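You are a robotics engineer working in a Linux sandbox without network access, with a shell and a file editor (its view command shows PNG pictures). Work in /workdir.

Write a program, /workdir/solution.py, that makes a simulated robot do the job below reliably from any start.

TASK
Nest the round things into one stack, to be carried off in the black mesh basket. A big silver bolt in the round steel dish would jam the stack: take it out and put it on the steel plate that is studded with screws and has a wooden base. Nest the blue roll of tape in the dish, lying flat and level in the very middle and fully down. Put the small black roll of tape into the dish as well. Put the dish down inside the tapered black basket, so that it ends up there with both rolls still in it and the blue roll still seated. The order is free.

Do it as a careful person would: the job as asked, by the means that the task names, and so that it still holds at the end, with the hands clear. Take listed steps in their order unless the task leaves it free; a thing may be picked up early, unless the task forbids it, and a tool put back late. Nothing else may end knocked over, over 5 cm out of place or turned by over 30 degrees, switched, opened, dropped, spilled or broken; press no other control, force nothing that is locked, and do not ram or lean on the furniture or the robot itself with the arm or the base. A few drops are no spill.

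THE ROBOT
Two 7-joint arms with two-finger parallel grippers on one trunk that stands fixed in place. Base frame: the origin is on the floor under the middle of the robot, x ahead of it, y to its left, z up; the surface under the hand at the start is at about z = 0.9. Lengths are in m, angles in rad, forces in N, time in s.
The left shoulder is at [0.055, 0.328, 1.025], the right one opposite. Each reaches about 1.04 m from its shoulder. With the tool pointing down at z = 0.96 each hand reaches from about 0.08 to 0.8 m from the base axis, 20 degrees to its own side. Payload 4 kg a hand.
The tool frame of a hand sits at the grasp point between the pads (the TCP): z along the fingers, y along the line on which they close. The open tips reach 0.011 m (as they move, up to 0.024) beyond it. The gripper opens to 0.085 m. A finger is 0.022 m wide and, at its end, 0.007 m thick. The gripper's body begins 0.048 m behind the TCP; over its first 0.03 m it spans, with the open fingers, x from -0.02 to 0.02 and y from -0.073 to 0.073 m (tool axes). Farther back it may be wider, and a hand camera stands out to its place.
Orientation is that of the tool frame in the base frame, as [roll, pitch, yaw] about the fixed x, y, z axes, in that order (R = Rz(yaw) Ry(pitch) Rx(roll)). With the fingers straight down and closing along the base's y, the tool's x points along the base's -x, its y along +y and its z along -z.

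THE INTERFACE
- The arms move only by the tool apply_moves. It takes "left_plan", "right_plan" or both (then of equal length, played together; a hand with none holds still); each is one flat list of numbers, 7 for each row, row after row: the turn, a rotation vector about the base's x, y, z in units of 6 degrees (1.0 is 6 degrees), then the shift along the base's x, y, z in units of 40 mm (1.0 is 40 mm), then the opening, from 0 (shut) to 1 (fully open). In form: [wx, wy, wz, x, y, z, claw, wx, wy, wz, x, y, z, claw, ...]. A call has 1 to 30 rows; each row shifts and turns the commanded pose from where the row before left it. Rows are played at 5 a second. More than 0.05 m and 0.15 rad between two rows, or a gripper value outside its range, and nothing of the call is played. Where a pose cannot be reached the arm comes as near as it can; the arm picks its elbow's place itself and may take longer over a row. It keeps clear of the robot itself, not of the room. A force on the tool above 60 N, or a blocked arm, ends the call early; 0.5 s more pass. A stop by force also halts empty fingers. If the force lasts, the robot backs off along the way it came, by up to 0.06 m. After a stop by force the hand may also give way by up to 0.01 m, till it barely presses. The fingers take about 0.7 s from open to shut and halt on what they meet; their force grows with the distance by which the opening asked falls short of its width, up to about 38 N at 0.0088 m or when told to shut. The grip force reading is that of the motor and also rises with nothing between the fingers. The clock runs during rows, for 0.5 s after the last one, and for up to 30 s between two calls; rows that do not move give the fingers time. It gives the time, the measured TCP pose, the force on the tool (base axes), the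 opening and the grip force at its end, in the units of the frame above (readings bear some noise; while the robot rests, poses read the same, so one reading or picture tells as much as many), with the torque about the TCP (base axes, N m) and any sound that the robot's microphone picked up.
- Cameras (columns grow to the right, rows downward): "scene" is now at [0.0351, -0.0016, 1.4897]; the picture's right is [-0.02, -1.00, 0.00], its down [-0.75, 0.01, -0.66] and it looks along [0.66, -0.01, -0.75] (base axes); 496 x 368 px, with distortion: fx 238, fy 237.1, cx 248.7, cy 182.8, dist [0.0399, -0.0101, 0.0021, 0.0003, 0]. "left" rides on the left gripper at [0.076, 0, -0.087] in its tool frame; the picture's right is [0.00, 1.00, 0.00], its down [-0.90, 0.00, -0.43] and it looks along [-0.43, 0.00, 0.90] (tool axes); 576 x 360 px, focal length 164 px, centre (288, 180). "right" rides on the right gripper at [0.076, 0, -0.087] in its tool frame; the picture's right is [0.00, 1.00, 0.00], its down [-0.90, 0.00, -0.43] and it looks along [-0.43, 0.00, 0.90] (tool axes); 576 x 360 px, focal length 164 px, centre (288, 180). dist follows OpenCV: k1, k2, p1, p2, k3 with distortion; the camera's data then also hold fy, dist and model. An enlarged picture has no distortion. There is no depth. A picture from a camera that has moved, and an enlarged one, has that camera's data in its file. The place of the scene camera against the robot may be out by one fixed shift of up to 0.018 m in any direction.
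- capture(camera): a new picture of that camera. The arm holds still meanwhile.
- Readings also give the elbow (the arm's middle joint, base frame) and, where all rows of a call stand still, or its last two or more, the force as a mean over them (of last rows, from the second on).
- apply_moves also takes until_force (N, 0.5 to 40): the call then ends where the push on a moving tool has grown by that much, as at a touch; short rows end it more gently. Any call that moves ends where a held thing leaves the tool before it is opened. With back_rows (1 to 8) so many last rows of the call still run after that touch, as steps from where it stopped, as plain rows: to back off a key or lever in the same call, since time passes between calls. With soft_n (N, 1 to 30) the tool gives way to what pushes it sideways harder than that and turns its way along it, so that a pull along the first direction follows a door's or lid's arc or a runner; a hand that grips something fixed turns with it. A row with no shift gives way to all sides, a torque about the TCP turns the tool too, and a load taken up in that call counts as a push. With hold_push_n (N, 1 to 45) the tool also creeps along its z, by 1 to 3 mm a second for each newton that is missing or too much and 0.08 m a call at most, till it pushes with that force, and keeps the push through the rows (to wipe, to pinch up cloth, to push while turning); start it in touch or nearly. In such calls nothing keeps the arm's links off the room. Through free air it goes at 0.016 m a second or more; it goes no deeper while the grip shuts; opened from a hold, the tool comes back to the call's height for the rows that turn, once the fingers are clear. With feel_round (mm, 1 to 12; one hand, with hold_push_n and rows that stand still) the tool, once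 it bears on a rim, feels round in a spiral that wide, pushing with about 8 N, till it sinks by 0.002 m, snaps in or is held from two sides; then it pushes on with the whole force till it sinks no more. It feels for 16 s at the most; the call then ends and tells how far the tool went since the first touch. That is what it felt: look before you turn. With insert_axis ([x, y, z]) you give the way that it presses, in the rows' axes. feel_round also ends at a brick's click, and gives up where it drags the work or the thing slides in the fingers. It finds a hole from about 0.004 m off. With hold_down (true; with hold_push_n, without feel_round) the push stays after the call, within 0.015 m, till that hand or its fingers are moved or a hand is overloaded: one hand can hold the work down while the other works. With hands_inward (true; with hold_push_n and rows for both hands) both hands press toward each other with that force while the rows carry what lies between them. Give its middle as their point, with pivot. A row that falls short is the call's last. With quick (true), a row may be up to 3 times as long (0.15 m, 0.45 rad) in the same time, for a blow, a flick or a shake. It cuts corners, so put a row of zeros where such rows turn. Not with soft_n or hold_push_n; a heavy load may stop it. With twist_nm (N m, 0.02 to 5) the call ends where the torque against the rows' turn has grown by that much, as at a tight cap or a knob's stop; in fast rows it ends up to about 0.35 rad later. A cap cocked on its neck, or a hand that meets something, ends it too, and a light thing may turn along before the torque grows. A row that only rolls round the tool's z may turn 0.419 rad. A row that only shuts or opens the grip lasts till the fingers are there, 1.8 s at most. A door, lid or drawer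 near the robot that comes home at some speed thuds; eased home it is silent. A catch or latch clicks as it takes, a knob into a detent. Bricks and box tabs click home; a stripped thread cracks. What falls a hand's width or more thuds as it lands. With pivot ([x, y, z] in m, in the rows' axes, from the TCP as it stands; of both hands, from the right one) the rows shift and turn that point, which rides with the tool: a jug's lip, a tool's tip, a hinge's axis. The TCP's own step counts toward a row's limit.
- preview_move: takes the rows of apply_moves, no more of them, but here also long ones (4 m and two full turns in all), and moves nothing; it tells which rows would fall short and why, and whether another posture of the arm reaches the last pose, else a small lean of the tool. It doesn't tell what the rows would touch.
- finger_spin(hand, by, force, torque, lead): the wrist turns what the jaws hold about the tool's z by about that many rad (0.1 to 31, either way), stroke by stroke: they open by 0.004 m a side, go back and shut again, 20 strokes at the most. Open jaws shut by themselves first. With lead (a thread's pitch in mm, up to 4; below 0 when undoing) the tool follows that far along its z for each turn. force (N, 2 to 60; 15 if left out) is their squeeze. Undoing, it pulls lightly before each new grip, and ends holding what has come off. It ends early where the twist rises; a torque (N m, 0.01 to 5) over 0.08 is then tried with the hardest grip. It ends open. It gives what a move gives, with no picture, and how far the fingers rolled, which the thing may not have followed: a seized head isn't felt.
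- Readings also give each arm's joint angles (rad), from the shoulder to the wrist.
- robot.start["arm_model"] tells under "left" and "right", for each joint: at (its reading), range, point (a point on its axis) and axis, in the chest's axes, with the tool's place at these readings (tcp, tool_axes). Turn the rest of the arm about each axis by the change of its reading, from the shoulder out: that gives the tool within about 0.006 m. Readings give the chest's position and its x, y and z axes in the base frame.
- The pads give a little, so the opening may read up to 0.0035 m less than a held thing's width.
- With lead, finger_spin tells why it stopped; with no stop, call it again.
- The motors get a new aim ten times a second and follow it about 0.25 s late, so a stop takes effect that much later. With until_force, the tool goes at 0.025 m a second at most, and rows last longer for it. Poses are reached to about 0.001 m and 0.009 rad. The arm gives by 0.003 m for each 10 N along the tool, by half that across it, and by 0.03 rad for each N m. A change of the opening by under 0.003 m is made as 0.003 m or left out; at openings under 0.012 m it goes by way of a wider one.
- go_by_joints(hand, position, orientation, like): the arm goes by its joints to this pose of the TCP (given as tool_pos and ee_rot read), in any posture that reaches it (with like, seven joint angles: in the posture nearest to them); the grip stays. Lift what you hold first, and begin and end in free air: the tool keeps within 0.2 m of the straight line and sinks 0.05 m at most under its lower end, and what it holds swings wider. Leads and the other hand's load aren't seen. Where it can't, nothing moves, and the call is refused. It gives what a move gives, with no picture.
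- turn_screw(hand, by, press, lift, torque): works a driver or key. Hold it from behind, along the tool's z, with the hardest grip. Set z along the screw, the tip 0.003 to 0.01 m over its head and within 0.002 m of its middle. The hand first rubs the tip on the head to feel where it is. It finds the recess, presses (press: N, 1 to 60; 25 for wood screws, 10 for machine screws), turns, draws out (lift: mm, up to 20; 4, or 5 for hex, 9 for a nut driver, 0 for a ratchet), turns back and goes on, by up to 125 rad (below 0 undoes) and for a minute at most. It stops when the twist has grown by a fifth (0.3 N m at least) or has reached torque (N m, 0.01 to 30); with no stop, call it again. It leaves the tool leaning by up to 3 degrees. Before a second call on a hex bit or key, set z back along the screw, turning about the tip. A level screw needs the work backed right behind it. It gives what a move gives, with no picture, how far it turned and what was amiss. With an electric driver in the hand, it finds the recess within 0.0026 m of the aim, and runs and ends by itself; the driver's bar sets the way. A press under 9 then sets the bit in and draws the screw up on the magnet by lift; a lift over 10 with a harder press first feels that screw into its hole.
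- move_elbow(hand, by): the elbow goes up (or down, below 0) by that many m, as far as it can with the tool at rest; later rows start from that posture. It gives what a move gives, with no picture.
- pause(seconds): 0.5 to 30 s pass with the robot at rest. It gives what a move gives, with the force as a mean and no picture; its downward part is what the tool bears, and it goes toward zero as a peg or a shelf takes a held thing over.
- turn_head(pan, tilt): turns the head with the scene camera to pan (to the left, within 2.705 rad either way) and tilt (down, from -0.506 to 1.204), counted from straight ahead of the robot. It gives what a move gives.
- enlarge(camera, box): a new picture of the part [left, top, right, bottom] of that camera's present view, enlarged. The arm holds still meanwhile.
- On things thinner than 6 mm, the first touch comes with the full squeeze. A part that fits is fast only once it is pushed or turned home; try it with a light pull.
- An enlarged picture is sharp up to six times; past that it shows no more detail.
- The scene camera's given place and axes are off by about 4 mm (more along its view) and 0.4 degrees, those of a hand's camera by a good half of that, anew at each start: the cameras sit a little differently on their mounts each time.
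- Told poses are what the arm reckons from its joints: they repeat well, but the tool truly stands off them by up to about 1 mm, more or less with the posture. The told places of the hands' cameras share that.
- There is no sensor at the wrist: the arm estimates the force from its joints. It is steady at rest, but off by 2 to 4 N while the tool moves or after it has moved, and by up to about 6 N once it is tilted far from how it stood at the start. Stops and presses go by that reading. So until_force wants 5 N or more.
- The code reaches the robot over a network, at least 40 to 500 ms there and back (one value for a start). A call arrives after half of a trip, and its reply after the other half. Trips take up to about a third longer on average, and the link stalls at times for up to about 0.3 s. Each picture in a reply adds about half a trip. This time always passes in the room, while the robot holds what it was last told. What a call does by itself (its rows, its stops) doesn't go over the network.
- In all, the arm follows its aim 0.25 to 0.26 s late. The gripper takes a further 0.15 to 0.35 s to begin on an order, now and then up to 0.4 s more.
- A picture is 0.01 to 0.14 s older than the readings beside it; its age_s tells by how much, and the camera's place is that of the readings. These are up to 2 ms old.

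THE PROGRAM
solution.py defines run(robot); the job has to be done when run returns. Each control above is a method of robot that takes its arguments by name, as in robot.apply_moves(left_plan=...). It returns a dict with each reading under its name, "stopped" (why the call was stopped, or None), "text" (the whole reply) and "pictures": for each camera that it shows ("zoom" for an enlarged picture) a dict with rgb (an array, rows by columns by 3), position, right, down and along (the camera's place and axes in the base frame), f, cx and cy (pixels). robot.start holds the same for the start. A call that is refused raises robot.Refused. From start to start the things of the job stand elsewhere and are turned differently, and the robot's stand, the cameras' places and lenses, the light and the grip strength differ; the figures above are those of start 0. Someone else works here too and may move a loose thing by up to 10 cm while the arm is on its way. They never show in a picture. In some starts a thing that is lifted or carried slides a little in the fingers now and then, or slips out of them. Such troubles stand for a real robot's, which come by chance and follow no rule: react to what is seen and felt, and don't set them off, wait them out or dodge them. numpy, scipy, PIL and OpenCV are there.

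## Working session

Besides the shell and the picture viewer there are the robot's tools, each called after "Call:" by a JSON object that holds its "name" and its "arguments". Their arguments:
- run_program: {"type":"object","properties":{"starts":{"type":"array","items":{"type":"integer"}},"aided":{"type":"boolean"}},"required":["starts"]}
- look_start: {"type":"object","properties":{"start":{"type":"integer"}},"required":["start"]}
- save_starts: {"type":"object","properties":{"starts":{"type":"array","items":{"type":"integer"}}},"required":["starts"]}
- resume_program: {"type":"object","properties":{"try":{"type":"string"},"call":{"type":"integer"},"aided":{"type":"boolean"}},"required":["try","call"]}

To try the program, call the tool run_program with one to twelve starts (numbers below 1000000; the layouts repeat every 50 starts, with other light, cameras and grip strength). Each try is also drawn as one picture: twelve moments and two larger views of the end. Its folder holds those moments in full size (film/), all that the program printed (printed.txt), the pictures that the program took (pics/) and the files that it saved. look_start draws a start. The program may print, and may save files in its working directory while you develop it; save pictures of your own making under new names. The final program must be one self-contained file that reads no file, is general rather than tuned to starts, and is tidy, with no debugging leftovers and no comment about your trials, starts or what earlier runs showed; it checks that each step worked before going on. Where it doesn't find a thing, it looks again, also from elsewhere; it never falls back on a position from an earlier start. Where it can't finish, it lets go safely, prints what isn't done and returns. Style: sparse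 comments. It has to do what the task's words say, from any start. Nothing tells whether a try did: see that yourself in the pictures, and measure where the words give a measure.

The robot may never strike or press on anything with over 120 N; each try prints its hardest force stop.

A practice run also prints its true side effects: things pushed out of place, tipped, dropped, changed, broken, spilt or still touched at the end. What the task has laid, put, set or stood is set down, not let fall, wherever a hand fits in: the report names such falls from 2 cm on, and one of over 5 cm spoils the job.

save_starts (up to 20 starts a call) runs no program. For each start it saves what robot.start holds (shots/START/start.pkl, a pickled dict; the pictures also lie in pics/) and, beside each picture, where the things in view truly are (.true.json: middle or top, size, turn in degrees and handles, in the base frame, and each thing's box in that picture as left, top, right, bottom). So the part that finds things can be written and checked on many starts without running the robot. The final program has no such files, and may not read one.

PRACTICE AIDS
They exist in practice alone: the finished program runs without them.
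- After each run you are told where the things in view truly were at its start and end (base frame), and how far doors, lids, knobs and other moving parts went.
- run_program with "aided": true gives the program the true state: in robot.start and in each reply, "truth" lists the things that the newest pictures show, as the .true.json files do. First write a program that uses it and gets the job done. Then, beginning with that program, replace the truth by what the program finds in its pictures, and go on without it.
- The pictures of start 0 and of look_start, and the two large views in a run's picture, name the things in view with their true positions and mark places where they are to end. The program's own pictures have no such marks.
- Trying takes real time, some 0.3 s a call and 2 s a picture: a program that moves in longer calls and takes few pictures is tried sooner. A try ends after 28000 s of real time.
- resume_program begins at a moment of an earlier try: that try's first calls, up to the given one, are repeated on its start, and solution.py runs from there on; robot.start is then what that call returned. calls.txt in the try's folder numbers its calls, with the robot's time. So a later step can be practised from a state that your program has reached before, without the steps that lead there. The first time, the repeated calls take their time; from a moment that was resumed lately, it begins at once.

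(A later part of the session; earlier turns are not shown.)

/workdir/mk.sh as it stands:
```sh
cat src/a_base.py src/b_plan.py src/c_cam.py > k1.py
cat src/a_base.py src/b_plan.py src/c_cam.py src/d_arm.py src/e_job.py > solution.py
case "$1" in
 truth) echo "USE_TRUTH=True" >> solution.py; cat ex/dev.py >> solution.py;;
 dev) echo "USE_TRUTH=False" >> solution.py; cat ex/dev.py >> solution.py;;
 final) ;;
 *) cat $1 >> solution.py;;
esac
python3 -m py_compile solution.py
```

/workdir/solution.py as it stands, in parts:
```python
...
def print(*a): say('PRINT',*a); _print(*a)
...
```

Call:
{"name": "run_program", "arguments": {"starts": [30,31,32,33,34,35,36,37,38,39], "aided": true}}

```text
start 30: the program ran to its end; ended at 410 s after 180 calls; force stops 0; side effects: none; picture: runs/026_start30/film.png
truly, at the start (base frame, m): ten millimetre bolt middle [0.63, 0.04, 0.923], turned 90.0 degrees; steel test plate middle [0.223, 0.13, 0.916], turned -64.0 degrees; masking tape middle [0.811, 0.234, 0.912], turned -23.0 degrees; steel parts dish middle [0.63, 0.04, 0.921], turned 90.0 degrees; insulating tape middle [0.809, -0.022, 0.909], turned 84.0 degrees; waste paper basket middle [0.63, -0.295, 1.045], turned 71.0 degrees; gauge spindle middle [0.34, 0.359, 0.937], turned to 0.0 degrees (shut 0.0, open 122.0); red peak hand middle [0.334, 0.352, 0.932], turned to 0.0 degrees (shut 0.0, open 124.0); torque gauge middle [0.34, 0.36, 0.915], turned 90.0 degrees; purple case lid middle [0.333, -0.328, 0.909], turned to 190.6 degrees (shut 0.0, open 191.0); extension bar middle [0.273, -0.245, 0.932], turned -90.0 degrees; screwdriver set case middle [0.335, -0.226, 0.919], turned 90.0 degrees; seven millimetre socket middle [0.298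, -0.217, 0.923], turned 79.0 degrees; hex bit middle [0.426, -0.189, 0.925], turned 90.0 degrees; eight millimetre socket middle [0.298, -0.201, 0.923], turned 116.0 degrees; six millimetre socket middle [0.272, -0.217, 0.923], turned 92.0 degrees
truly, at the end (base frame, m): ten millimetre bolt middle [0.225, 0.125, 0.939], turned 113.0 degrees; steel test plate middle [0.223, 0.13, 0.916], turned -64.0 degrees; masking tape middle [0.624, -0.309, 0.93], turned -32.0 degrees; steel parts dish middle [0.624, -0.31, 0.925], turned -27.0 degrees; insulating tape middle [0.622, -0.309, 0.927], turned 80.0 degrees; waste paper basket middle [0.627, -0.309, 1.045], turned 71.0 degrees; box cover plate middle [0.3, -0.6, 0.941], turned 90.0 degrees; front cover screw middle [0.328, -0.648, 0.941], turned 90.0 degrees; die-cast box middle [0.3, -0.6, 0.92], turned 90.0 degrees; sheared bolt head middle [0.47, 0.465, 0.905], turned 105.0 degrees; gauge spindle middle [0.34, 0.359, 0.937], turned to 0.0 degrees (shut 0.0, open 122.0); red peak hand middle [0.334, 0.352, 0.932], turned to 0.0 degrees (shut 0.0, open 124.0); torque gauge middle [0.34, 0.36, 0.915], turned 90.0 degrees; ten millimetre nut middle [0.55, 0.465, 0.904], turned 90.0 degrees; ten millimetre washer middle [0.58, 0.515, 0.901], turned 115.0 degrees; purple case lid middle [0.333, -0.328, 0.909], turned to 190.6 degrees (shut 0.0, open 191.0)
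truly, parts that move: gauge spindle turns from 0 (shut) to 122 (open) degrees: 0 at the start, 0 to 0 on the way, 0 at the end; red peak hand turns from 0 (shut) to 124 (open) degrees: 0 at the start, 0 to 0 on the way, 0 at the end; purple case lid turns from 0 (shut) to 191 (open) degrees: 190.6 at the start, 190.6 to 190.6 on the way, 190.6 at the end; ratchet collar turns from -24 (shut) to 24 (open) degrees: -0 at the start, -0 to -0 on the way, -0 at the end; clear bit cover turns from 0 (shut) to 200 (open) degrees: 200 at the start, 200 to 200 on the way, 200 at the end; magnetic bit holder turns from 0 (shut) to 360 (open) degrees: -0 at the start, -0 to -0 on the way, -0 at the end
Setback: the right arm was stopped: stopped in row 7 (right hand): the held thing left the tool; the commanded pose is now the measured one
Done.
 101.9 STOP stopped in row 7 (right hand): the held thing left the tool; the commanded  [0.3764, 0.5458, 1.1208] [0.5615, -0.0064, 1.1944]

start 31: the program ran to its end; ended at 359 s after 166 calls; force stops 0; side effects: none; picture: runs/026_start31/film.png
truly, at the start (base frame, m): ten millimetre bolt middle [0.63, 0.14, 0.923], turned 90.0 degrees; steel test plate middle [0.232, 0.244, 0.916], turned 167.0 degrees; masking tape middle [0.823, 0.177, 0.912], turned 164.0 degrees; steel parts dish middle [0.63, 0.14, 0.921], turned 90.0 degrees; insulating tape middle [0.814, 0.026, 0.909], turned -97.0 degrees; waste paper basket middle [0.645, -0.171, 1.045], turned 7.0 degrees; cross-head screw middle [0.311, 0.254, 0.928], turned 167.0 degrees; gauge spindle middle [0.34, 0.459, 0.937], turned to 0.0 degrees (shut 0.0, open 122.0); ribbed cross-head screw middle [0.282, 0.261, 0.928], turned 167.0 degrees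; red peak hand middle [0.334, 0.452, 0.932], turned to 0.0 degrees (shut 0.0, open 124.0); back cover screw middle [0.272, -0.452, 0.941], turned 90.0 degrees; slotted screw middle [0.253, 0.268, 0.928], turned 167.0 degrees; purple case lid middle [0.333, -0.228, 0.909], turned to 190.6 degrees (shut 0.0, open 191.0); torque gauge middle [0.34, 0.46, 0.915], turned 90.0 degrees; small hex bolt middle [0.284, 0.205, 0.927], turned 167.0 degrees; star screw middle [0.224, 0.275, 0.928], turned 167.0 degrees
truly, at the end (base frame, m): ten millimetre bolt middle [0.238, 0.242, 0.939], turned 164.0 degrees; steel test plate middle [0.232, 0.244, 0.916], turned 167.0 degrees; masking tape middle [0.642, -0.174, 0.93], turned 74.0 degrees; steel parts dish middle [0.643, -0.174, 0.925], turned -17.0 degrees; insulating tape middle [0.643, -0.174, 0.927], turned -120.0 degrees; waste paper basket middle [0.645, -0.173, 1.045], turned 7.0 degrees; box cover plate middle [0.3, -0.5, 0.941], turned 90.0 degrees; gauge spindle middle [0.34, 0.459, 0.937], turned to 0.0 degrees (shut 0.0, open 122.0); red peak hand middle [0.334, 0.452, 0.932], turned to 0.0 degrees (shut 0.0, open 124.0); die-cast box middle [0.3, -0.5, 0.92], turned 90.0 degrees; torque gauge middle [0.34, 0.46, 0.915], turned 90.0 degrees; sheared bolt head middle [0.47, 0.565, 0.905], turned 105.0 degrees; ten millimetre nut middle [0.55, 0.565, 0.904], turned 90.0 degrees; lid middle [0.23, -0.82, 1.053], turned 110.0 degrees; ten millimetre washer middle [0.58, 0.615, 0.901], turned 115.0 degrees; yellow rag middle [0.47, -0.76, 0.903], its own corners [[0.615, -0.865, 0.902], [0.58, -0.628, 0.904], [0.327, -0.657, 0.901], [0.359, -0.901, 0.903]], 95% lying open
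truly, parts that move: gauge spindle turns from 0 (shut) to 122 (open) degrees: 0 at the start, 0 to 0 on the way, 0 at the end; red peak hand turns from 0 (shut) to 124 (open) degrees: 0 at the start, 0 to 0 on the way, 0 at the end; purple case lid turns from 0 (shut) to 191 (open) degrees: 190.6 at the start, 190.6 to 190.6 on the way, 190.6 at the end; shaft clip slides from 0 (shut) to 2 (open) mm: -0 at the start, -0 to -0 on the way, -0 at the end; clear bit cover turns from 0 (shut) to 200 (open) degrees: 200 at the start, 200 to 200 on the way, 200 at the end; ratchet collar turns from -24 (shut) to 24 (open) degrees: -0 at the start, -0 to -0 on the way, -0 at the end; magnetic bit holder turns from 0 (shut) to 360 (open) degrees: -0 at the start, -0 to -0 on the way, -0 at the end
Done.

start 32: the program ran to its end; ended at 373 s after 166 calls; force stops 0; side effects: none; picture: runs/026_start32/film.png
truly, at the start (base frame, m): ten millimetre bolt middle [0.68, 0.09, 0.923], turned 90.0 degrees; steel test plate middle [0.445, 0.201, 0.916], turned -113.0 degrees; masking tape middle [0.831, 0.123, 0.912], turned -9.0 degrees; steel parts dish middle [0.68, 0.09, 0.921], turned 90.0 degrees; insulating tape middle [0.906, 0.003, 0.909], turned -92.0 degrees; waste paper basket middle [0.693, -0.24, 1.045], turned 5.0 degrees; gauge spindle middle [0.39, 0.409, 0.937], turned to 0.0 degrees (shut 0.0, open 122.0); red peak hand middle [0.384, 0.402, 0.932], turned to 0.0 degrees (shut 0.0, open 124.0); torque gauge middle [0.39, 0.41, 0.915], turned 90.0 degrees; purple case lid middle [0.383, -0.278, 0.909], turned to 190.6 degrees (shut 0.0, open 191.0); star screw middle [0.413, 0.198, 0.928], turned -113.0 degrees; extension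 bar middle [0.323, -0.195, 0.932], turned -90.0 degrees; back cover screw middle [0.322, -0.502, 0.941], turned 90.0 degrees; ratchet collar middle [0.227, -0.308, 0.917], turned to -0.0 degrees (shut -24.0, open 24.0); hex socket screw middle [0.402, 0.171, 0.928], turned -113.0 degrees; ratchet screwdriver middle [0.223, -0.369, 0.916], turned -3.0 degrees
truly, at the end (base frame, m): ten millimetre bolt middle [0.443, 0.197, 0.939], turned 64.0 degrees; steel test plate middle [0.445, 0.201, 0.916], turned -113.0 degrees; masking tape middle [0.689, -0.251, 0.93], turned -92.0 degrees; steel parts dish middle [0.688, -0.251, 0.925], turned -26.0 degrees; insulating tape middle [0.689, -0.251, 0.927], turned -117.0 degrees; waste paper basket middle [0.69, -0.249, 1.045], turned 5.0 degrees; box cover plate middle [0.35, -0.55, 0.941], turned 90.0 degrees; front cover screw middle [0.378, -0.598, 0.941], turned 90.0 degrees; die-cast box middle [0.35, -0.55, 0.92], turned 90.0 degrees; gauge spindle middle [0.39, 0.409, 0.937], turned to 0.0 degrees (shut 0.0, open 122.0); red peak hand middle [0.384, 0.402, 0.932], turned to 0.0 degrees (shut 0.0, open 124.0); torque gauge middle [0.39, 0.41, 0.915], turned 90.0 degrees; ratchet screwdriver middle [0.223, -0.369, 0.916], turned -3.0 degrees; cross-head screw middle [0.449, 0.281, 0.928], turned -113.0 degrees; purple case lid middle [0.383, -0.278, 0.909], turned to 190.6 degrees (shut 0.0, open 191.0); ratchet collar middle [0.227, -0.308, 0.917], turned to -0.0 degrees (shut -24.0, open 24.0)
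truly, parts that move: gauge spindle turns from 0 (shut) to 122 (open) degrees: 0 at the start, 0 to 0 on the way, 0 at the end; red peak hand turns from 0 (shut) to 124 (open) degrees: 0 at the start, 0 to 0 on the way, 0 at the end; purple case lid turns from 0 (shut) to 191 (open) degrees: 190.6 at the start, 190.6 to 190.6 on the way, 190.6 at the end; ratchet collar turns from -24 (shut) to 24 (open) degrees: -0 at the start, -0 to -0 on the way, -0 at the end; magnetic bit holder turns from 0 (shut) to 360 (open) degrees: -0 at the start, -0 to -0 on the way, -0 at the end; clear bit cover turns from 0 (shut) to 200 (open) degrees: 200 at the start, 200 to 200 on the way, 200 at the end
Done.

start 33: the program ran to its end; ended at 429 s after 184 calls; force stops 0; side effects: none; picture: runs/026_start33/film.png
truly, at the start (base frame, m): ten millimetre bolt middle [0.63, 0.09, 0.923], turned 90.0 degrees; steel test plate middle [0.281, 0.053, 0.916], turned -120.0 degrees; masking tape middle [0.788, 0.312, 0.912], turned -135.0 degrees; steel parts dish middle [0.63, 0.09, 0.921], turned 90.0 degrees; insulating tape middle [0.793, 0.146, 0.909], turned 12.0 degrees; waste paper basket middle [0.627, -0.222, 1.045], turned 107.0 degrees; gauge spindle middle [0.34, 0.409, 0.937], turned to 0.0 degrees (shut 0.0, open 122.0); red peak hand middle [0.334, 0.402, 0.932], turned to 0.0 degrees (shut 0.0, open 124.0); torque gauge middle [0.34, 0.41, 0.915], turned 90.0 degrees; purple case lid middle [0.333, -0.278, 0.909], turned to 190.6 degrees (shut 0.0, open 191.0); extension bar middle [0.273, -0.195, 0.932], turned -90.0 degrees; back cover screw middle [0.272, -0.502, 0.941], turned 90.0 degrees; ribbed cross-head bit middle [0.38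, -0.161, 0.925], turned 90.0 degrees; screwdriver set case middle [0.335, -0.176, 0.919], turned 90.0 degrees; bar clip middle [0.247, -0.188, 0.932], slid to -0.0 (shut 0.0, open 0.002); seven millimetre socket middle [0.298, -0.167, 0.923], turned 79.0 degrees
truly, at the end (base frame, m): ten millimetre bolt middle [0.279, 0.048, 0.939], turned 60.0 degrees; steel test plate middle [0.281, 0.053, 0.916], turned -120.0 degrees; masking tape middle [0.624, -0.23, 0.93], turned 107.0 degrees; steel parts dish middle [0.623, -0.231, 0.925], turned -22.0 degrees; insulating tape middle [0.624, -0.23, 0.927], turned -14.0 degrees; waste paper basket middle [0.625, -0.228, 1.045], turned 107.0 degrees; front cover screw middle [0.328, -0.598, 0.941], turned 90.0 degrees; box cover plate middle [0.3, -0.55, 0.941], turned 90.0 degrees; die-cast box middle [0.3, -0.55, 0.92], turned 90.0 degrees; gauge spindle middle [0.34, 0.409, 0.937], turned to 0.0 degrees (shut 0.0, open 122.0); red peak hand middle [0.334, 0.402, 0.932], turned to 0.0 degrees (shut 0.0, open 124.0); sheared bolt head middle [0.47, 0.515, 0.905], turned 105.0 degrees; torque gauge middle [0.34, 0.41, 0.915], turned 90.0 degrees; ten millimetre nut middle [0.55, 0.515, 0.904], turned 90.0 degrees; ten millimetre washer middle [0.58, 0.565, 0.901], turned 115.0 degrees; ratchet screwdriver middle [0.173, -0.369, 0.916], turned -3.0 degrees
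truly, parts that move: gauge spindle turns from 0 (shut) to 122 (open) degrees: 0 at the start, 0 to 0 on the way, 0 at the end; red peak hand turns from 0 (shut) to 124 (open) degrees: 0 at the start, 0 to 0 on the way, 0 at the end; purple case lid turns from 0 (shut) to 191 (open) degrees: 190.6 at the start, 190.6 to 190.6 on the way, 190.6 at the end; bar clip slides from 0 (shut) to 2 (open) mm: -0 at the start, -0 to -0 on the way, -0 at the end; clear bit cover turns from 0 (shut) to 200 (open) degrees: 200 at the start, 200 to 200 on the way, 200 at the end; ratchet collar turns from -24 (shut) to 24 (open) degrees: -0 at the start, -0 to -0 on the way, -0 at the end; magnetic bit holder turns from 0 (shut) to 360 (open) degrees: -0 at the start, -0 to -0 on the way, -0 at the end
Setback: the bolt is not in the left hand's view
Done.

start 34: the program ran to its end; ended at 445 s after 213 calls; force stops 0; side effects: none; picture: runs/026_start34/film.png
truly, at the start (base frame, m): ten millimetre bolt middle [0.63, 0.14, 0.923], turned 90.0 degrees; steel test plate middle [0.308, 0.204, 0.916], turned -179.0 degrees; masking tape middle [0.827, 0.181, 0.912], turned -79.0 degrees; steel parts dish middle [0.63, 0.14, 0.921], turned 90.0 degrees; insulating tape middle [0.783, 0.036, 0.909], turned -79.0 degrees; waste paper basket middle [0.63, -0.15, 1.045], turned 90.0 degrees; ribbed cross-head screw middle [0.352, 0.233, 0.928], turned -179.0 degrees; slotted screw middle [0.322, 0.232, 0.928], turned -179.0 degrees; gauge spindle middle [0.34, 0.459, 0.937], turned to 0.0 degrees (shut 0.0, open 122.0); red peak hand middle [0.334, 0.452, 0.932], turned to 0.0 degrees (shut 0.0, open 124.0); star screw middle [0.292, 0.232, 0.928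], turned -179.0 degrees; back cover screw middle [0.272, -0.452, 0.941], turned 90.0 degrees; purple case lid middle [0.333, -0.228, 0.909], turned to 190.6 degrees (shut 0.0, open 191.0); torque gauge middle [0.34, 0.46, 0.915], turned 90.0 degrees; hex socket screw middle [0.262, 0.231, 0.928], turned -179.0 degrees; box cover plate middle [0.3, -0.5, 0.941], turned 90.0 degrees
truly, at the end (base frame, m): ten millimetre bolt middle [0.313, 0.204, 0.939], turned 179.0 degrees; steel test plate middle [0.308, 0.204, 0.916], turned -179.0 degrees; masking tape middle [0.629, -0.157, 0.93], turned -162.0 degrees; steel parts dish middle [0.629, -0.157, 0.925], turned -14.0 degrees; insulating tape middle [0.63, -0.155, 0.927], turned -11.0 degrees; waste paper basket middle [0.63, -0.157, 1.045], turned 90.0 degrees; hex socket screw middle [0.262, 0.231, 0.928], turned -179.0 degrees; star screw middle [0.292, 0.232, 0.928], turned -179.0 degrees; big hex bolt middle [0.249, 0.177, 0.928], turned -179.0 degrees; slotted screw middle [0.322, 0.232, 0.928], turned -179.0 degrees; middle hex bolt middle [0.308, 0.178, 0.928], turned -179.0 degrees; ribbed cross-head screw middle [0.352, 0.233, 0.928], turned -179.0 degrees; box cover plate middle [0.3, -0.5, 0.941], turned 90.0 degrees; small hex bolt middle [0.368, 0.179, 0.927], turned -179.0 degrees; cross-head screw middle [0.382, 0.233, 0.928], turned -179.0 degrees; die-cast box middle [0.3, -0.5, 0.92], turned 90.0 degrees
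truly, parts that move: gauge spindle turns from 0 (shut) to 122 (open) degrees: 0 at the start, 0 to 0 on the way, 0 at the end; red peak hand turns from 0 (shut) to 124 (open) degrees: 0 at the start, 0 to 0 on the way, 0 at the end; purple case lid turns from 0 (shut) to 191 (open) degrees: 190.6 at the start, 190.6 to 190.6 on the way, 190.6 at the end; shaft clip slides from 0 (shut) to 2 (open) mm: -0 at the start, -0 to -0 on the way, -0 at the end; clear bit cover turns from 0 (shut) to 200 (open) degrees: 200 at the start, 200 to 200 on the way, 200 at the end; ratchet collar turns from -24 (shut) to 24 (open) degrees: -0 at the start, -0 to -0 on the way, -0 at the end; magnetic bit holder turns from 0 (shut) to 360 (open) degrees: -0 at the start, -0 to -0 on the way, -0 at the end
Setback: the right arm was stopped: stopped in row 7 (right hand): the held thing left the tool; the commanded pose is now the measured one
Setback: the left arm was stopped: stopped in row 8 (left hand): the held thing left the tool; the commanded pose is now the measured one
Done.
 204.9 STOP stopped in row 7 (right hand): the held thing left the tool; the commanded  [0.3661, 0.5463, 1.1202] [0.5649, 0.0642, 1.1817]
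 316.7 STOP stopped in row 8 (left hand): the held thing left the tool; the commanded p [0.7797, 0.0489, 0.9784] [0.3663, -0.5457, 1.1204]

start 35: the program ran to its end; ended at 356 s after 162 calls; force stops 0; side effects: none; picture: runs/026_start35/film.png
truly, at the start (base frame, m): ten millimetre bolt middle [0.63, 0.04, 0.923], turned 90.0 degrees; steel test plate middle [0.262, 0.076, 0.916], turned -78.0 degrees; masking tape middle [0.768, 0.234, 0.912], turned 178.0 degrees; steel parts dish middle [0.63, 0.04, 0.921], turned 90.0 degrees; insulating tape middle [0.839, 0.072, 0.909], turned -12.0 degrees; waste paper basket middle [0.637, -0.311, 1.045], turned 18.0 degrees; gauge spindle middle [0.34, 0.359, 0.937], turned to 0.0 degrees (shut 0.0, open 122.0); red peak hand middle [0.334, 0.352, 0.932], turned to 0.0 degrees (shut 0.0, open 124.0); torque gauge middle [0.34, 0.36, 0.915], turned 90.0 degrees; purple case lid middle [0.333, -0.328, 0.909], turned to 190.6 degrees (shut 0.0, open 191.0); extension bar middle [0.273, -0.245, 0.932], turned -90.0 degrees; screwdriver set case middle [0.335, -0.226, 0.919], turned 90.0 degrees; seven millimetre socket middle [0.298, -0.217, 0.923], turned 79.0 degrees; hex bit middle [0.426, -0.189, 0.925], turned 90.0 degrees; eight millimetre socket middle [0.298, -0.201, 0.923], turned 116.0 degrees; six millimetre socket middle [0.272, -0.217, 0.923], turned 92.0 degrees
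truly, at the end (base frame, m): ten millimetre bolt middle [0.265, 0.07, 0.939], turned 101.0 degrees; steel test plate middle [0.262, 0.076, 0.916], turned -78.0 degrees; masking tape middle [0.629, -0.319, 0.93], turned 74.0 degrees; steel parts dish middle [0.629, -0.319, 0.925], turned -30.0 degrees; insulating tape middle [0.63, -0.32, 0.927], turned -57.0 degrees; waste paper basket middle [0.635, -0.316, 1.045], turned 18.0 degrees; sheared bolt head middle [0.47, 0.465, 0.905], turned 105.0 degrees; hex bit middle [0.426, -0.189, 0.925], turned 90.0 degrees; gauge spindle middle [0.34, 0.359, 0.937], turned to 0.0 degrees (shut 0.0, open 122.0); socket adaptor middle [0.426, -0.167, 0.925], turned 90.0 degrees; red peak hand middle [0.334, 0.352, 0.932], turned to 0.0 degrees (shut 0.0, open 124.0); torque gauge middle [0.34, 0.36, 0.915], turned 90.0 degrees; star bit middle [0.403, -0.178, 0.925], turned 90.0 degrees; ten millimetre nut middle [0.55, 0.465, 0.904], turned 90.0 degrees; ten millimetre washer middle [0.58, 0.515, 0.901], turned 115.0 degrees; purple case lid middle [0.333, -0.328, 0.909], turned to 190.6 degrees (shut 0.0, open 191.0)
truly, parts that move: gauge spindle turns from 0 (shut) to 122 (open) degrees: 0 at the start, 0 to 0 on the way, 0 at the end; red peak hand turns from 0 (shut) to 124 (open) degrees: 0 at the start, 0 to 0 on the way, 0 at the end; purple case lid turns from 0 (shut) to 191 (open) degrees: 190.6 at the start, 190.6 to 190.6 on the way, 190.6 at the end; ratchet collar turns from -24 (shut) to 24 (open) degrees: -0 at the start, -0 to -0 on the way, -0 at the end; clear bit cover turns from 0 (shut) to 200 (open) degrees: 200 at the start, 200 to 200 on the way, 200 at the end; magnetic bit holder turns from 0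 (shut) to 360 (open) degrees: -0 at the start, -0 to -0 on the way, -0 at the end
Done.

start 36: the program ran to its end; ended at 365 s after 167 calls; force stops 0; side effects: none; picture: runs/026_start36/film.png
truly, at the start (base frame, m): ten millimetre bolt middle [0.68, 0.14, 0.923], turned 90.0 degrees; steel test plate middle [0.35, 0.261, 0.916], turned 13.0 degrees; masking tape middle [0.756, 0.38, 0.912], turned -129.0 degrees; steel parts dish middle [0.68, 0.14, 0.921], turned 90.0 degrees; insulating tape middle [0.818, 0.11, 0.909], turned 92.0 degrees; waste paper basket middle [0.687, -0.263, 1.045], turned -156.0 degrees; big hex bolt middle [0.403, 0.3, 0.928], turned 13.0 degrees; middle hex bolt middle [0.344, 0.286, 0.928], turned 13.0 degrees; back cover screw middle [0.322, -0.452, 0.941], turned 90.0 degrees; small hex bolt middle [0.286, 0.273, 0.927], turned 13.0 degrees; slotted screw middle [0.342, 0.23, 0.928], turned 13.0 degrees; gauge spindle middle [0.39, 0.459, 0.937], turned to 0.0 degrees (shut 0.0, open 122.0); red peak hand middle [0.384, 0.452, 0.932], turned to 0.0 degrees (shut 0.0, open 124.0); ribbed cross-head screw middle [0.312, 0.224, 0.928], turned 13.0 degrees; purple case lid middle [0.383, -0.228, 0.909], turned to 190.6 degrees (shut 0.0, open 191.0); torque gauge middle [0.39, 0.46, 0.915], turned 90.0 degrees
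truly, at the end (base frame, m): ten millimetre bolt middle [0.354, 0.259, 0.939], turned -171.0 degrees; steel test plate middle [0.35, 0.261, 0.916], turned 13.0 degrees; masking tape middle [0.679, -0.268, 0.93], turned 104.0 degrees; steel parts dish middle [0.679, -0.269, 0.925], turned -25.0 degrees; insulating tape middle [0.68, -0.268, 0.927], turned 36.0 degrees; waste paper basket middle [0.684, -0.268, 1.045], turned -156.0 degrees; front cover screw middle [0.378, -0.548, 0.941], turned 90.0 degrees; box cover plate middle [0.35, -0.5, 0.941], turned 90.0 degrees; gauge spindle middle [0.39, 0.459, 0.937], turned to 0.0 degrees (shut 0.0, open 122.0); die-cast box middle [0.35, -0.5, 0.92], turned 90.0 degrees; red peak hand middle [0.384, 0.452, 0.932], turned to 0.0 degrees (shut 0.0, open 124.0); torque gauge middle [0.39, 0.46, 0.915], turned 90.0 degrees; sheared bolt head middle [0.52, 0.565, 0.905], turned 105.0 degrees; lid middle [0.28, -0.82, 1.053], turned 110.0 degrees; big hex bolt middle [0.403, 0.3, 0.928], turned 13.0 degrees; middle hex bolt middle [0.344, 0.286, 0.928], turned 13.0 degrees
truly, parts that move: gauge spindle turns from 0 (shut) to 122 (open) degrees: 0 at the start, 0 to 0 on the way, 0 at the end; red peak hand turns from 0 (shut) to 124 (open) degrees: 0 at the start, 0 to 0 on the way, 0 at the end; purple case lid turns from 0 (shut) to 191 (open) degrees: 190.6 at the start, 190.6 to 190.6 on the way, 190.6 at the end; ratchet collar turns from -24 (shut) to 24 (open) degrees: -0 at the start, -0 to -0 on the way, -0 at the end; clear bit cover turns from 0 (shut) to 200 (open) degrees: 200 at the start, 200 to 200 on the way, 200 at the end
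Done.

start 37: the program ran to its end; ended at 366 s after 174 calls; force stops 0; side effects: none; picture: runs/026_start37/film.png
truly, at the start (base frame, m): ten millimetre bolt middle [0.68, 0.04, 0.923], turned 90.0 degrees; steel test plate middle [0.348, 0.058, 0.916], turned 106.0 degrees; masking tape middle [0.812, 0.234, 0.912], turned 68.0 degrees; steel parts dish middle [0.68, 0.04, 0.921], turned 90.0 degrees; insulating tape middle [0.908, -0.023, 0.909], turned -148.0 degrees; waste paper basket middle [0.648, -0.304, 1.045], turned 2.0 degrees; gauge spindle middle [0.39, 0.359, 0.937], turned to 0.0 degrees (shut 0.0, open 122.0); red peak hand middle [0.384, 0.352, 0.932], turned to 0.0 degrees (shut 0.0, open 124.0); torque gauge middle [0.39, 0.36, 0.915], turned 90.0 degrees; purple case lid middle [0.383, -0.328, 0.909], turned to 190.6 degrees (shut 0.0, open 191.0); extension bar middle [0.323, -0.245, 0.932], turned -90.0 degrees; seven millimetre socket middle [0.348, -0.217, 0.923], turned 79.0 degrees; six millimetre socket middle [0.322, -0.217, 0.923], turned 92.0 degrees; screwdriver set case middle [0.385, -0.226, 0.919], turned 90.0 degrees; eight millimetre socket middle [0.348, -0.201, 0.923], turned 116.0 degrees; five millimetre socket middle [0.296, -0.217, 0.923], turned 105.0 degrees
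truly, at the end (base frame, m): ten millimetre bolt middle [0.35, 0.053, 0.939], turned 103.0 degrees; steel test plate middle [0.348, 0.058, 0.916], turned 106.0 degrees; masking tape middle [0.641, -0.307, 0.93], turned -56.0 degrees; steel parts dish middle [0.64, -0.308, 0.925], turned -23.0 degrees; insulating tape middle [0.641, -0.308, 0.927], turned -156.0 degrees; waste paper basket middle [0.646, -0.309, 1.045], turned 2.0 degrees; back cover screw middle [0.322, -0.552, 0.941], turned 90.0 degrees; box cover plate middle [0.35, -0.6, 0.941], turned 90.0 degrees; front cover screw middle [0.378, -0.648, 0.941], turned 90.0 degrees; die-cast box middle [0.35, -0.6, 0.92], turned 90.0 degrees; gauge spindle middle [0.39, 0.359, 0.937], turned to 0.0 degrees (shut 0.0, open 122.0); red peak hand middle [0.384, 0.352, 0.932], turned to 0.0 degrees (shut 0.0, open 124.0); sheared bolt head middle [0.52, 0.465, 0.905], turned 105.0 degrees; torque gauge middle [0.39, 0.36, 0.915], turned 90.0 degrees; ratchet screwdriver middle [0.223, -0.419, 0.916], turned -3.0 degrees; purple case lid middle [0.383, -0.328, 0.909], turned to 190.6 degrees (shut 0.0, open 191.0)
truly, parts that move: gauge spindle turns from 0 (shut) to 122 (open) degrees: 0 at the start, 0 to 0 on the way, 0 at the end; red peak hand turns from 0 (shut) to 124 (open) degrees: 0 at the start, 0 to 0 on the way, 0 at the end; purple case lid turns from 0 (shut) to 191 (open) degrees: 190.6 at the start, 190.6 to 190.6 on the way, 190.6 at the end; magnetic bit holder turns from 0 (shut) to 360 (open) degrees: -0 at the start, -0 to -0 on the way, -0 at the end; ratchet collar turns from -24 (shut) to 24 (open) degrees: -0 at the start, -0 to -0 on the way, -0 at the end; clear bit cover turns from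 0 (shut) to 200 (open) degrees: 200 at the start, 200 to 200 on the way, 200 at the end
Done.

start 38: the program ran to its end; ended at 439 s after 172 calls; force stops 0; side effects: none; picture: runs/026_start38/film.png
truly, at the start (base frame, m): ten millimetre bolt middle [0.68, 0.09, 0.923], turned 90.0 degrees; steel test plate middle [0.275, 0.197, 0.916], turned 74.0 degrees; masking tape middle [0.795, 0.305, 0.912], turned -102.0 degrees; steel parts dish middle [0.68, 0.09, 0.921], turned 90.0 degrees; insulating tape middle [0.828, 0.132, 0.909], turned 105.0 degrees; waste paper basket middle [0.681, -0.149, 1.045], turned -173.0 degrees; gauge spindle middle [0.39, 0.409, 0.937], turned to 0.0 degrees (shut 0.0, open 122.0); red peak hand middle [0.384, 0.402, 0.932], turned to 0.0 degrees (shut 0.0, open 124.0); torque gauge middle [0.39, 0.41, 0.915], turned 90.0 degrees; purple case lid middle [0.383, -0.278, 0.909], turned to 190.6 degrees (shut 0.0, open 191.0); hex socket screw middle [0.315, 0.232, 0.928], turned 74.0 degrees; big hex bolt middle [0.267, 0.262, 0.928], turned 74.0 degrees; extension bar middle [0.323, -0.195, 0.932], turned -90.0 degrees; star screw middle [0.306, 0.204, 0.928], turned 74.0 degrees; back cover screw middle [0.322, -0.502, 0.941], turned 90.0 degrees; ratchet collar middle [0.227, -0.308, 0.917], turned to -0.0 degrees (shut -24.0, open 24.0)
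truly, at the end (base frame, m): ten millimetre bolt middle [0.277, 0.195, 0.939], turned 75.0 degrees; steel test plate middle [0.275, 0.197, 0.916], turned 74.0 degrees; masking tape middle [0.675, -0.158, 0.93], turned 165.0 degrees; steel parts dish middle [0.675, -0.159, 0.925], turned -20.0 degrees; insulating tape middle [0.675, -0.158, 0.927], turned 83.0 degrees; waste paper basket middle [0.679, -0.155, 1.045], turned -173.0 degrees; box cover plate middle [0.35, -0.55, 0.941], turned 90.0 degrees; front cover screw middle [0.378, -0.598, 0.941], turned 90.0 degrees; die-cast box middle [0.35, -0.55, 0.92], turned 90.0 degrees; gauge spindle middle [0.39, 0.409, 0.937], turned to 0.0 degrees (shut 0.0, open 122.0); red peak hand middle [0.384, 0.402, 0.932], turned to 0.0 degrees (shut 0.0, open 124.0); torque gauge middle [0.39, 0.41, 0.915], turned 90.0 degrees; sheared bolt head middle [0.52, 0.515, 0.905], turned 105.0 degrees; ratchet screwdriver middle [0.223, -0.369, 0.916], turned -3.0 degrees; ten millimetre nut middle [0.6, 0.515, 0.904], turned 90.0 degrees; purple case lid middle [0.383, -0.278, 0.909], turned to 190.6 degrees (shut 0.0, open 191.0)
truly, parts that move: gauge spindle turns from 0 (shut) to 122 (open) degrees: 0 at the start, 0 to 0 on the way, 0 at the end; red peak hand turns from 0 (shut) to 124 (open) degrees: 0 at the start, 0 to 0 on the way, 0 at the end; purple case lid turns from 0 (shut) to 191 (open) degrees: 190.6 at the start, 190.6 to 190.6 on the way, 190.6 at the end; ratchet collar turns from -24 (shut) to 24 (open) degrees: -0 at the start, -0 to -0 on the way, -0 at the end; magnetic bit holder turns from 0 (shut) to 360 (open) degrees: -0 at the start, -0 to -0 on the way, -0 at the end; clear bit cover turns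 from 0 (shut) to 200 (open) degrees: 200 at the start, 200 to 200 on the way, 200 at the end
Done.

start 39: the program ran to its end; ended at 572 s after 262 calls; force stops 0; side effects: none; picture: runs/026_start39/film.png
truly, at the start (base frame, m): ten millimetre bolt middle [0.63, 0.04, 0.923], turned 90.0 degrees; steel test plate middle [0.244, 0.181, 0.916], turned 5.0 degrees; masking tape middle [0.745, 0.196, 0.912], turned 91.0 degrees; steel parts dish middle [0.63, 0.04, 0.921], turned 90.0 degrees; insulating tape middle [0.821, -0.046, 0.909], turned -180.0 degrees; waste paper basket middle [0.63, -0.25, 1.045], turned 90.0 degrees; gauge spindle middle [0.34, 0.359, 0.937], turned to 0.0 degrees (shut 0.0, open 122.0); red peak hand middle [0.334, 0.352, 0.932], turned to 0.0 degrees (shut 0.0, open 124.0); torque gauge middle [0.34, 0.36, 0.915], turned 90.0 degrees; purple case lid middle [0.333, -0.328, 0.909], turned to 190.6 degrees (shut 0.0, open 191.0); extension bar middle [0.273, -0.245, 0.932], turned -90.0 degrees; big hex bolt middle [0.301, 0.213, 0.928], turned 5.0 degrees; screwdriver set case middle [0.335, -0.226, 0.919], turned 90.0 degrees; seven millimetre socket middle [0.298, -0.217, 0.923], turned 79.0 degrees; hex bit middle [0.426, -0.189, 0.925], turned 90.0 degrees; eight millimetre socket middle [0.298, -0.201, 0.923], turned 116.0 degrees
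truly, at the end (base frame, m): ten millimetre bolt middle [0.249, 0.181, 0.939], turned -176.0 degrees; steel test plate middle [0.244, 0.181, 0.916], turned 5.0 degrees; masking tape middle [0.593, -0.212, 0.93], turned 1.0 degrees; steel parts dish middle [0.592, -0.212, 0.925], turned -32.0 degrees; insulating tape middle [0.595, -0.213, 0.927], turned -178.0 degrees; waste paper basket middle [0.596, -0.208, 1.045], turned 90.0 degrees; box cover plate middle [0.3, -0.6, 0.941], turned 90.0 degrees; front cover screw middle [0.328, -0.648, 0.941], turned 90.0 degrees; die-cast box middle [0.3, -0.6, 0.92], turned 90.0 degrees; sheared bolt head middle [0.47, 0.465, 0.905], turned 105.0 degrees; gauge spindle middle [0.34, 0.359, 0.937], turned to 0.0 degrees (shut 0.0, open 122.0); red peak hand middle [0.334, 0.352, 0.932], turned to 0.0 degrees (shut 0.0, open 124.0); torque gauge middle [0.34, 0.36, 0.915], turned 90.0 degrees; ten millimetre nut middle [0.55, 0.465, 0.904], turned 90.0 degrees; ten millimetre washer middle [0.58, 0.515, 0.901], turned 115.0 degrees; purple case lid middle [0.333, -0.328, 0.909], turned to 190.6 degrees (shut 0.0, open 191.0)
truly, parts that move: gauge spindle turns from 0 (shut) to 122 (open) degrees: 0 at the start, 0 to 0 on the way, 0 at the end; red peak hand turns from 0 (shut) to 124 (open) degrees: 0 at the start, 0 to 0 on the way, 0 at the end; purple case lid turns from 0 (shut) to 191 (open) degrees: 190.6 at the start, 190.6 to 190.6 on the way, 190.6 at the end; ratchet collar turns from -24 (shut) to 24 (open) degrees: -0 at the start, -0 to -0 on the way, -0 at the end; clear bit cover turns from 0 (shut) to 200 (open) degrees: 200 at the start, 200 to 200 on the way, 200 at the end; magnetic bit holder turns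 from 0 (shut) to 360 (open) degrees: -0 at the start, -0 to -0 on the way, -0 at the end
Setback: the left arm was stopped: stopped in row 8 (left hand): the held thing left the tool; the commanded pose is now the measured one
Setback: the left arm was stopped: stopped in row 7 (left hand): the held thing left the tool; the commanded pose is now the measured one
Setback: the left arm was stopped: stopped in row 7 (left hand): the held thing left the tool; the commanded pose is now the measured one
Setback: the right arm was stopped: stopped in row 6 (right hand): the held thing left the tool; the commanded pose is now the measured one
Setback: the left arm was stopped: stopped in row 10 (left hand): the held thing left the tool; the commanded pose is now the measured one
Setback: the right arm was stopped: stopped in row 7 (right hand): the held thing left the tool; the commanded pose is now the measured one
Done.
  56.4 STOP stopped in row 8 (left hand): the held thing left the tool; the commanded p [0.6297, 0.0501, 0.9992] [0.3662, -0.5494, 1.1205]
  91.2 STOP stopped in row 7 (left hand): the held thing left the tool; the commanded p [0.6239, 0.0616, 0.9867] [0.3661, -0.5494, 1.1205]
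 234.3 STOP stopped in row 7 (left hand): the held thing left the tool; the commanded p [0.7475, 0.2419, 0.9778] [0.3661, -0.5499, 1.1209]
 310.9 STOP stopped in row 6 (right hand): the held thing left the tool; the commanded  [0.3766, 0.5461, 1.1197] [0.5557, 0.0876, 0.9727]
 404.9 STOP stopped in row 10 (left hand): the held thing left the tool; the commanded  [0.8036, -0.0366, 1.0] [0.3659, -0.5494, 1.1204]
 488.7 STOP stopped in row 7 (right hand): the held thing left the tool; the commanded  [0.3764, 0.5457, 1.1203] [0.6343, 0.0375, 0.974]
```

```bash
cd /workdir && grep -E "basket|PRINT|STOP|heard" runs/026_start39/trace.txt | cut -c1-130 | head -50
```

```text
  22.8 find 3 basket S [ 0.6339 -0.2507  0.8892] 0.59 | err [  3.9  -0.7 -10.8] 0
  28.5 find 4 basket H [ 0.5994 -0.2003  0.9   ] 0.43 | err [1.4 0.7 0. ] 0
  31.0 find 5 basket H [ 0.5999 -0.2004  0.9   ] 0.52 | err [1.9 0.6 0. ] 0
  36.7 find 7 basket S [ 0.6007 -0.1992  0.8908] 0.6 | err [ 2.7  1.8 -9.2] 0
  36.7 find 9 basket S [ 0.6095 -0.2037  0.8902] 0.6 | err [11.5 -2.7 -9.8] 0
  36.7 find 12 basket S [ 0.6086 -0.2036  0.8908] 0.6 | err [10.6 -2.6 -9.2] 0
  56.4 STOP stopped in row 8 (left hand): the held thing left the tool; the commanded p [0.6297, 0.0501, 0.9992] [0.3662, -0.5494,
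  56.4 PRINT Setback: the left arm was stopped: stopped in row 8 (left hand): the held thing left the tool; the commanded pose is 
  68.0 find 18 basket S [ 0.6094 -0.204   0.8902] 0.6 | err [11.4 -3.  -9.8] 0
  68.0 find 21 basket S [ 0.6086 -0.2036  0.8908] 0.6 | err [10.6 -2.6 -9.2] 0
  68.0 find 25 basket S [ 0.6086 -0.2031  0.8908] 0.6 | err [10.6 -2.1 -9.2] 0
  91.2 STOP stopped in row 7 (left hand): the held thing left the tool; the commanded p [0.6239, 0.0616, 0.9867] [0.3661, -0.5494,
  91.2 PRINT Setback: the left arm was stopped: stopped in row 7 (left hand): the held thing left the tool; the commanded pose is 
 104.7 find 30 basket S [ 0.6086 -0.2033  0.8908] 0.6 | err [10.6 -2.3 -9.2] 0
 104.7 find 33 basket S [ 0.6095 -0.204   0.8902] 0.6 | err [11.5 -3.  -9.8] 0
 104.7 find 37 basket S [ 0.6086 -0.2031  0.8908] 0.61 | err [10.6 -2.1 -9.2] 0
 153.8 find 44 basket S [ 0.6086 -0.2033  0.8908] 0.6 | err [10.6 -2.3 -9.2] 0
 183.2 find 49 basket H [ 0.601  -0.1999  0.9   ] 0.13 | err [3.  1.1 0. ] 0
 211.0 find 50 basket H [ 0.5978 -0.2078  0.9   ] 0.46 | err [1.8 0.2 0. ] 0
 217.1 find 53 basket S [ 0.6074 -0.211   0.8902] 0.61 | err [11.4 -3.  -9.8] 0
 234.3 STOP stopped in row 7 (left hand): the held thing left the tool; the commanded p [0.7475, 0.2419, 0.9778] [0.3661, -0.5499,
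 234.3 PRINT Setback: the left arm was stopped: stopped in row 7 (left hand): the held thing left the tool; the commanded pose is 
 246.4 find 59 basket S [ 0.6066 -0.2107  0.8908] 0.61 | err [10.6 -2.7 -9.2] 0
 310.9 STOP stopped in row 6 (right hand): the held thing left the tool; the commanded  [0.3766, 0.5461, 1.1197] [0.5557, 0.0876, 
 310.9 PRINT Setback: the right arm was stopped: stopped in row 6 (right hand): the held thing left the tool; the commanded pose i
 325.6 find 67 basket S [ 0.6075 -0.2111  0.8902] 0.61 | err [11.5 -3.1 -9.8] 0
 353.7 find 72 basket H [ 0.5983 -0.2082  0.9   ] 0.41 | err [ 2.3 -0.2  0. ] 0
 382.9 find 79 basket S [ 0.6075 -0.211   0.8902] 0.61 | err [11.5 -3.  -9.8] 0
 404.9 STOP stopped in row 10 (left hand): the held thing left the tool; the commanded  [0.8036, -0.0366, 1.0] [0.3659, -0.5494, 1
 404.9 PRINT Setback: the left arm was stopped: stopped in row 10 (left hand): the held thing left the tool; the commanded pose is
 418.4 find 85 basket S [ 0.6074 -0.2112  0.8902] 0.61 | err [11.4 -3.2 -9.8] 0
 488.7 STOP stopped in row 7 (right hand): the held thing left the tool; the commanded  [0.3764, 0.5457, 1.1203] [0.6343, 0.0375, 
 488.7 PRINT Setback: the right arm was stopped: stopped in row 7 (right hand): the held thing left the tool; the commanded pose i
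 503.9 find 93 basket S [ 0.6066 -0.211   0.8908] 0.61 | err [10.6 -3.  -9.2] 0
 534.8 find 98 basket H [ 0.5979 -0.2077  0.9   ] 0.46 | err [1.9 0.3 0. ] 0
 562.6 find 105 basket S [ 0.6074 -0.2111  0.8902] 0.61 | err [11.4 -3.1 -9.8] 0
 562.6 find 108 basket S [ 0.6066 -0.211   0.8908] 0.61 | err [10.6 -3.  -9.2] 0
 572.2 PRINT Done.
```

View /workdir/runs/026_start39/film.png

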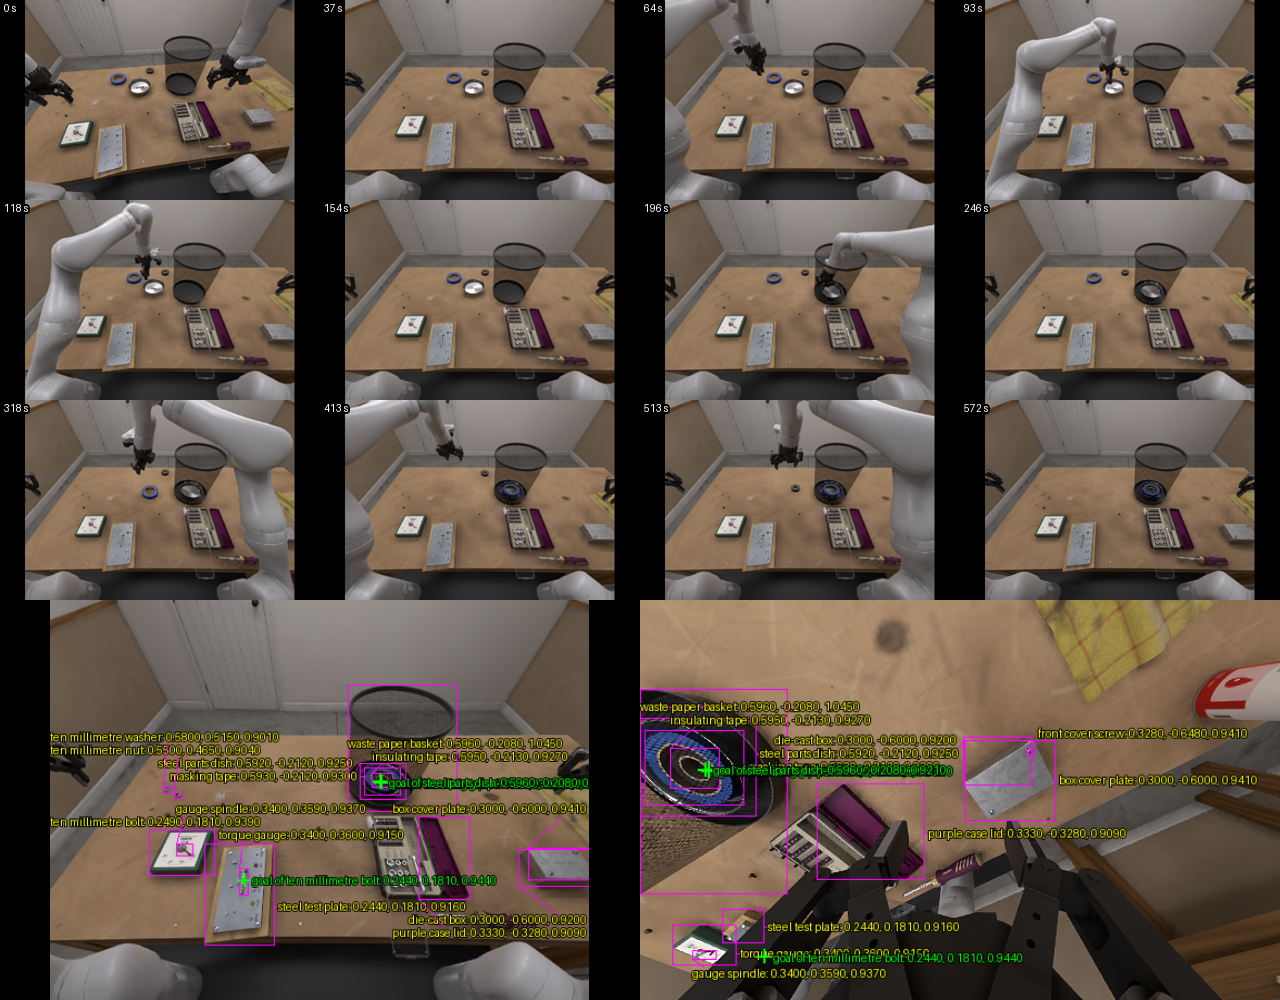

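```bash
cd /workdir && sh mk.sh final && awk 'length>120{print FILENAME": "FNR": "length}' src/*.py; python3 -m pyflakes solution.py 2>&1 | head; python3 - <<'E'
import re,ast,collections
s=open('solution.py').read(); t=ast.parse(s)
names=collections.Counter(re.findall(r'[A-Za-z_]\w*',s))
print([n for n,c in names.items() if c==1 and re.search(r'(def |class |^|self\.)'+n+r'\b\s*[=(,]',s,re.M)])
for f in ast.walk(t):
    if isinstance(f,ast.FunctionDef):
        used={n.id for n in ast.walk(f) if isinstance(n,ast.Name) and isinstance(n.ctx,ast.Load)}
        st={n.id for n in ast.walk(f) if isinstance(n,ast.Name) and isinstance(n.ctx,ast.Store)}|{a.arg for a in f.args.args}
        u=st-used-{'_','self'}
        if u: print(f.name,u)
E
```

```text
src/b_plan.py: 155: 128
src/b_plan.py: 206: 127
src/c_cam.py: 12: 129
src/c_cam.py: 41: 122
src/c_cam.py: 83: 127
src/c_cam.py: 149: 123
src/c_cam.py: 184: 123
src/e_job.py: 184: 127
src/e_job.py: 368: 131
src/e_job.py: 415: 121
python3.13: No module named pyflakes
['run']
```

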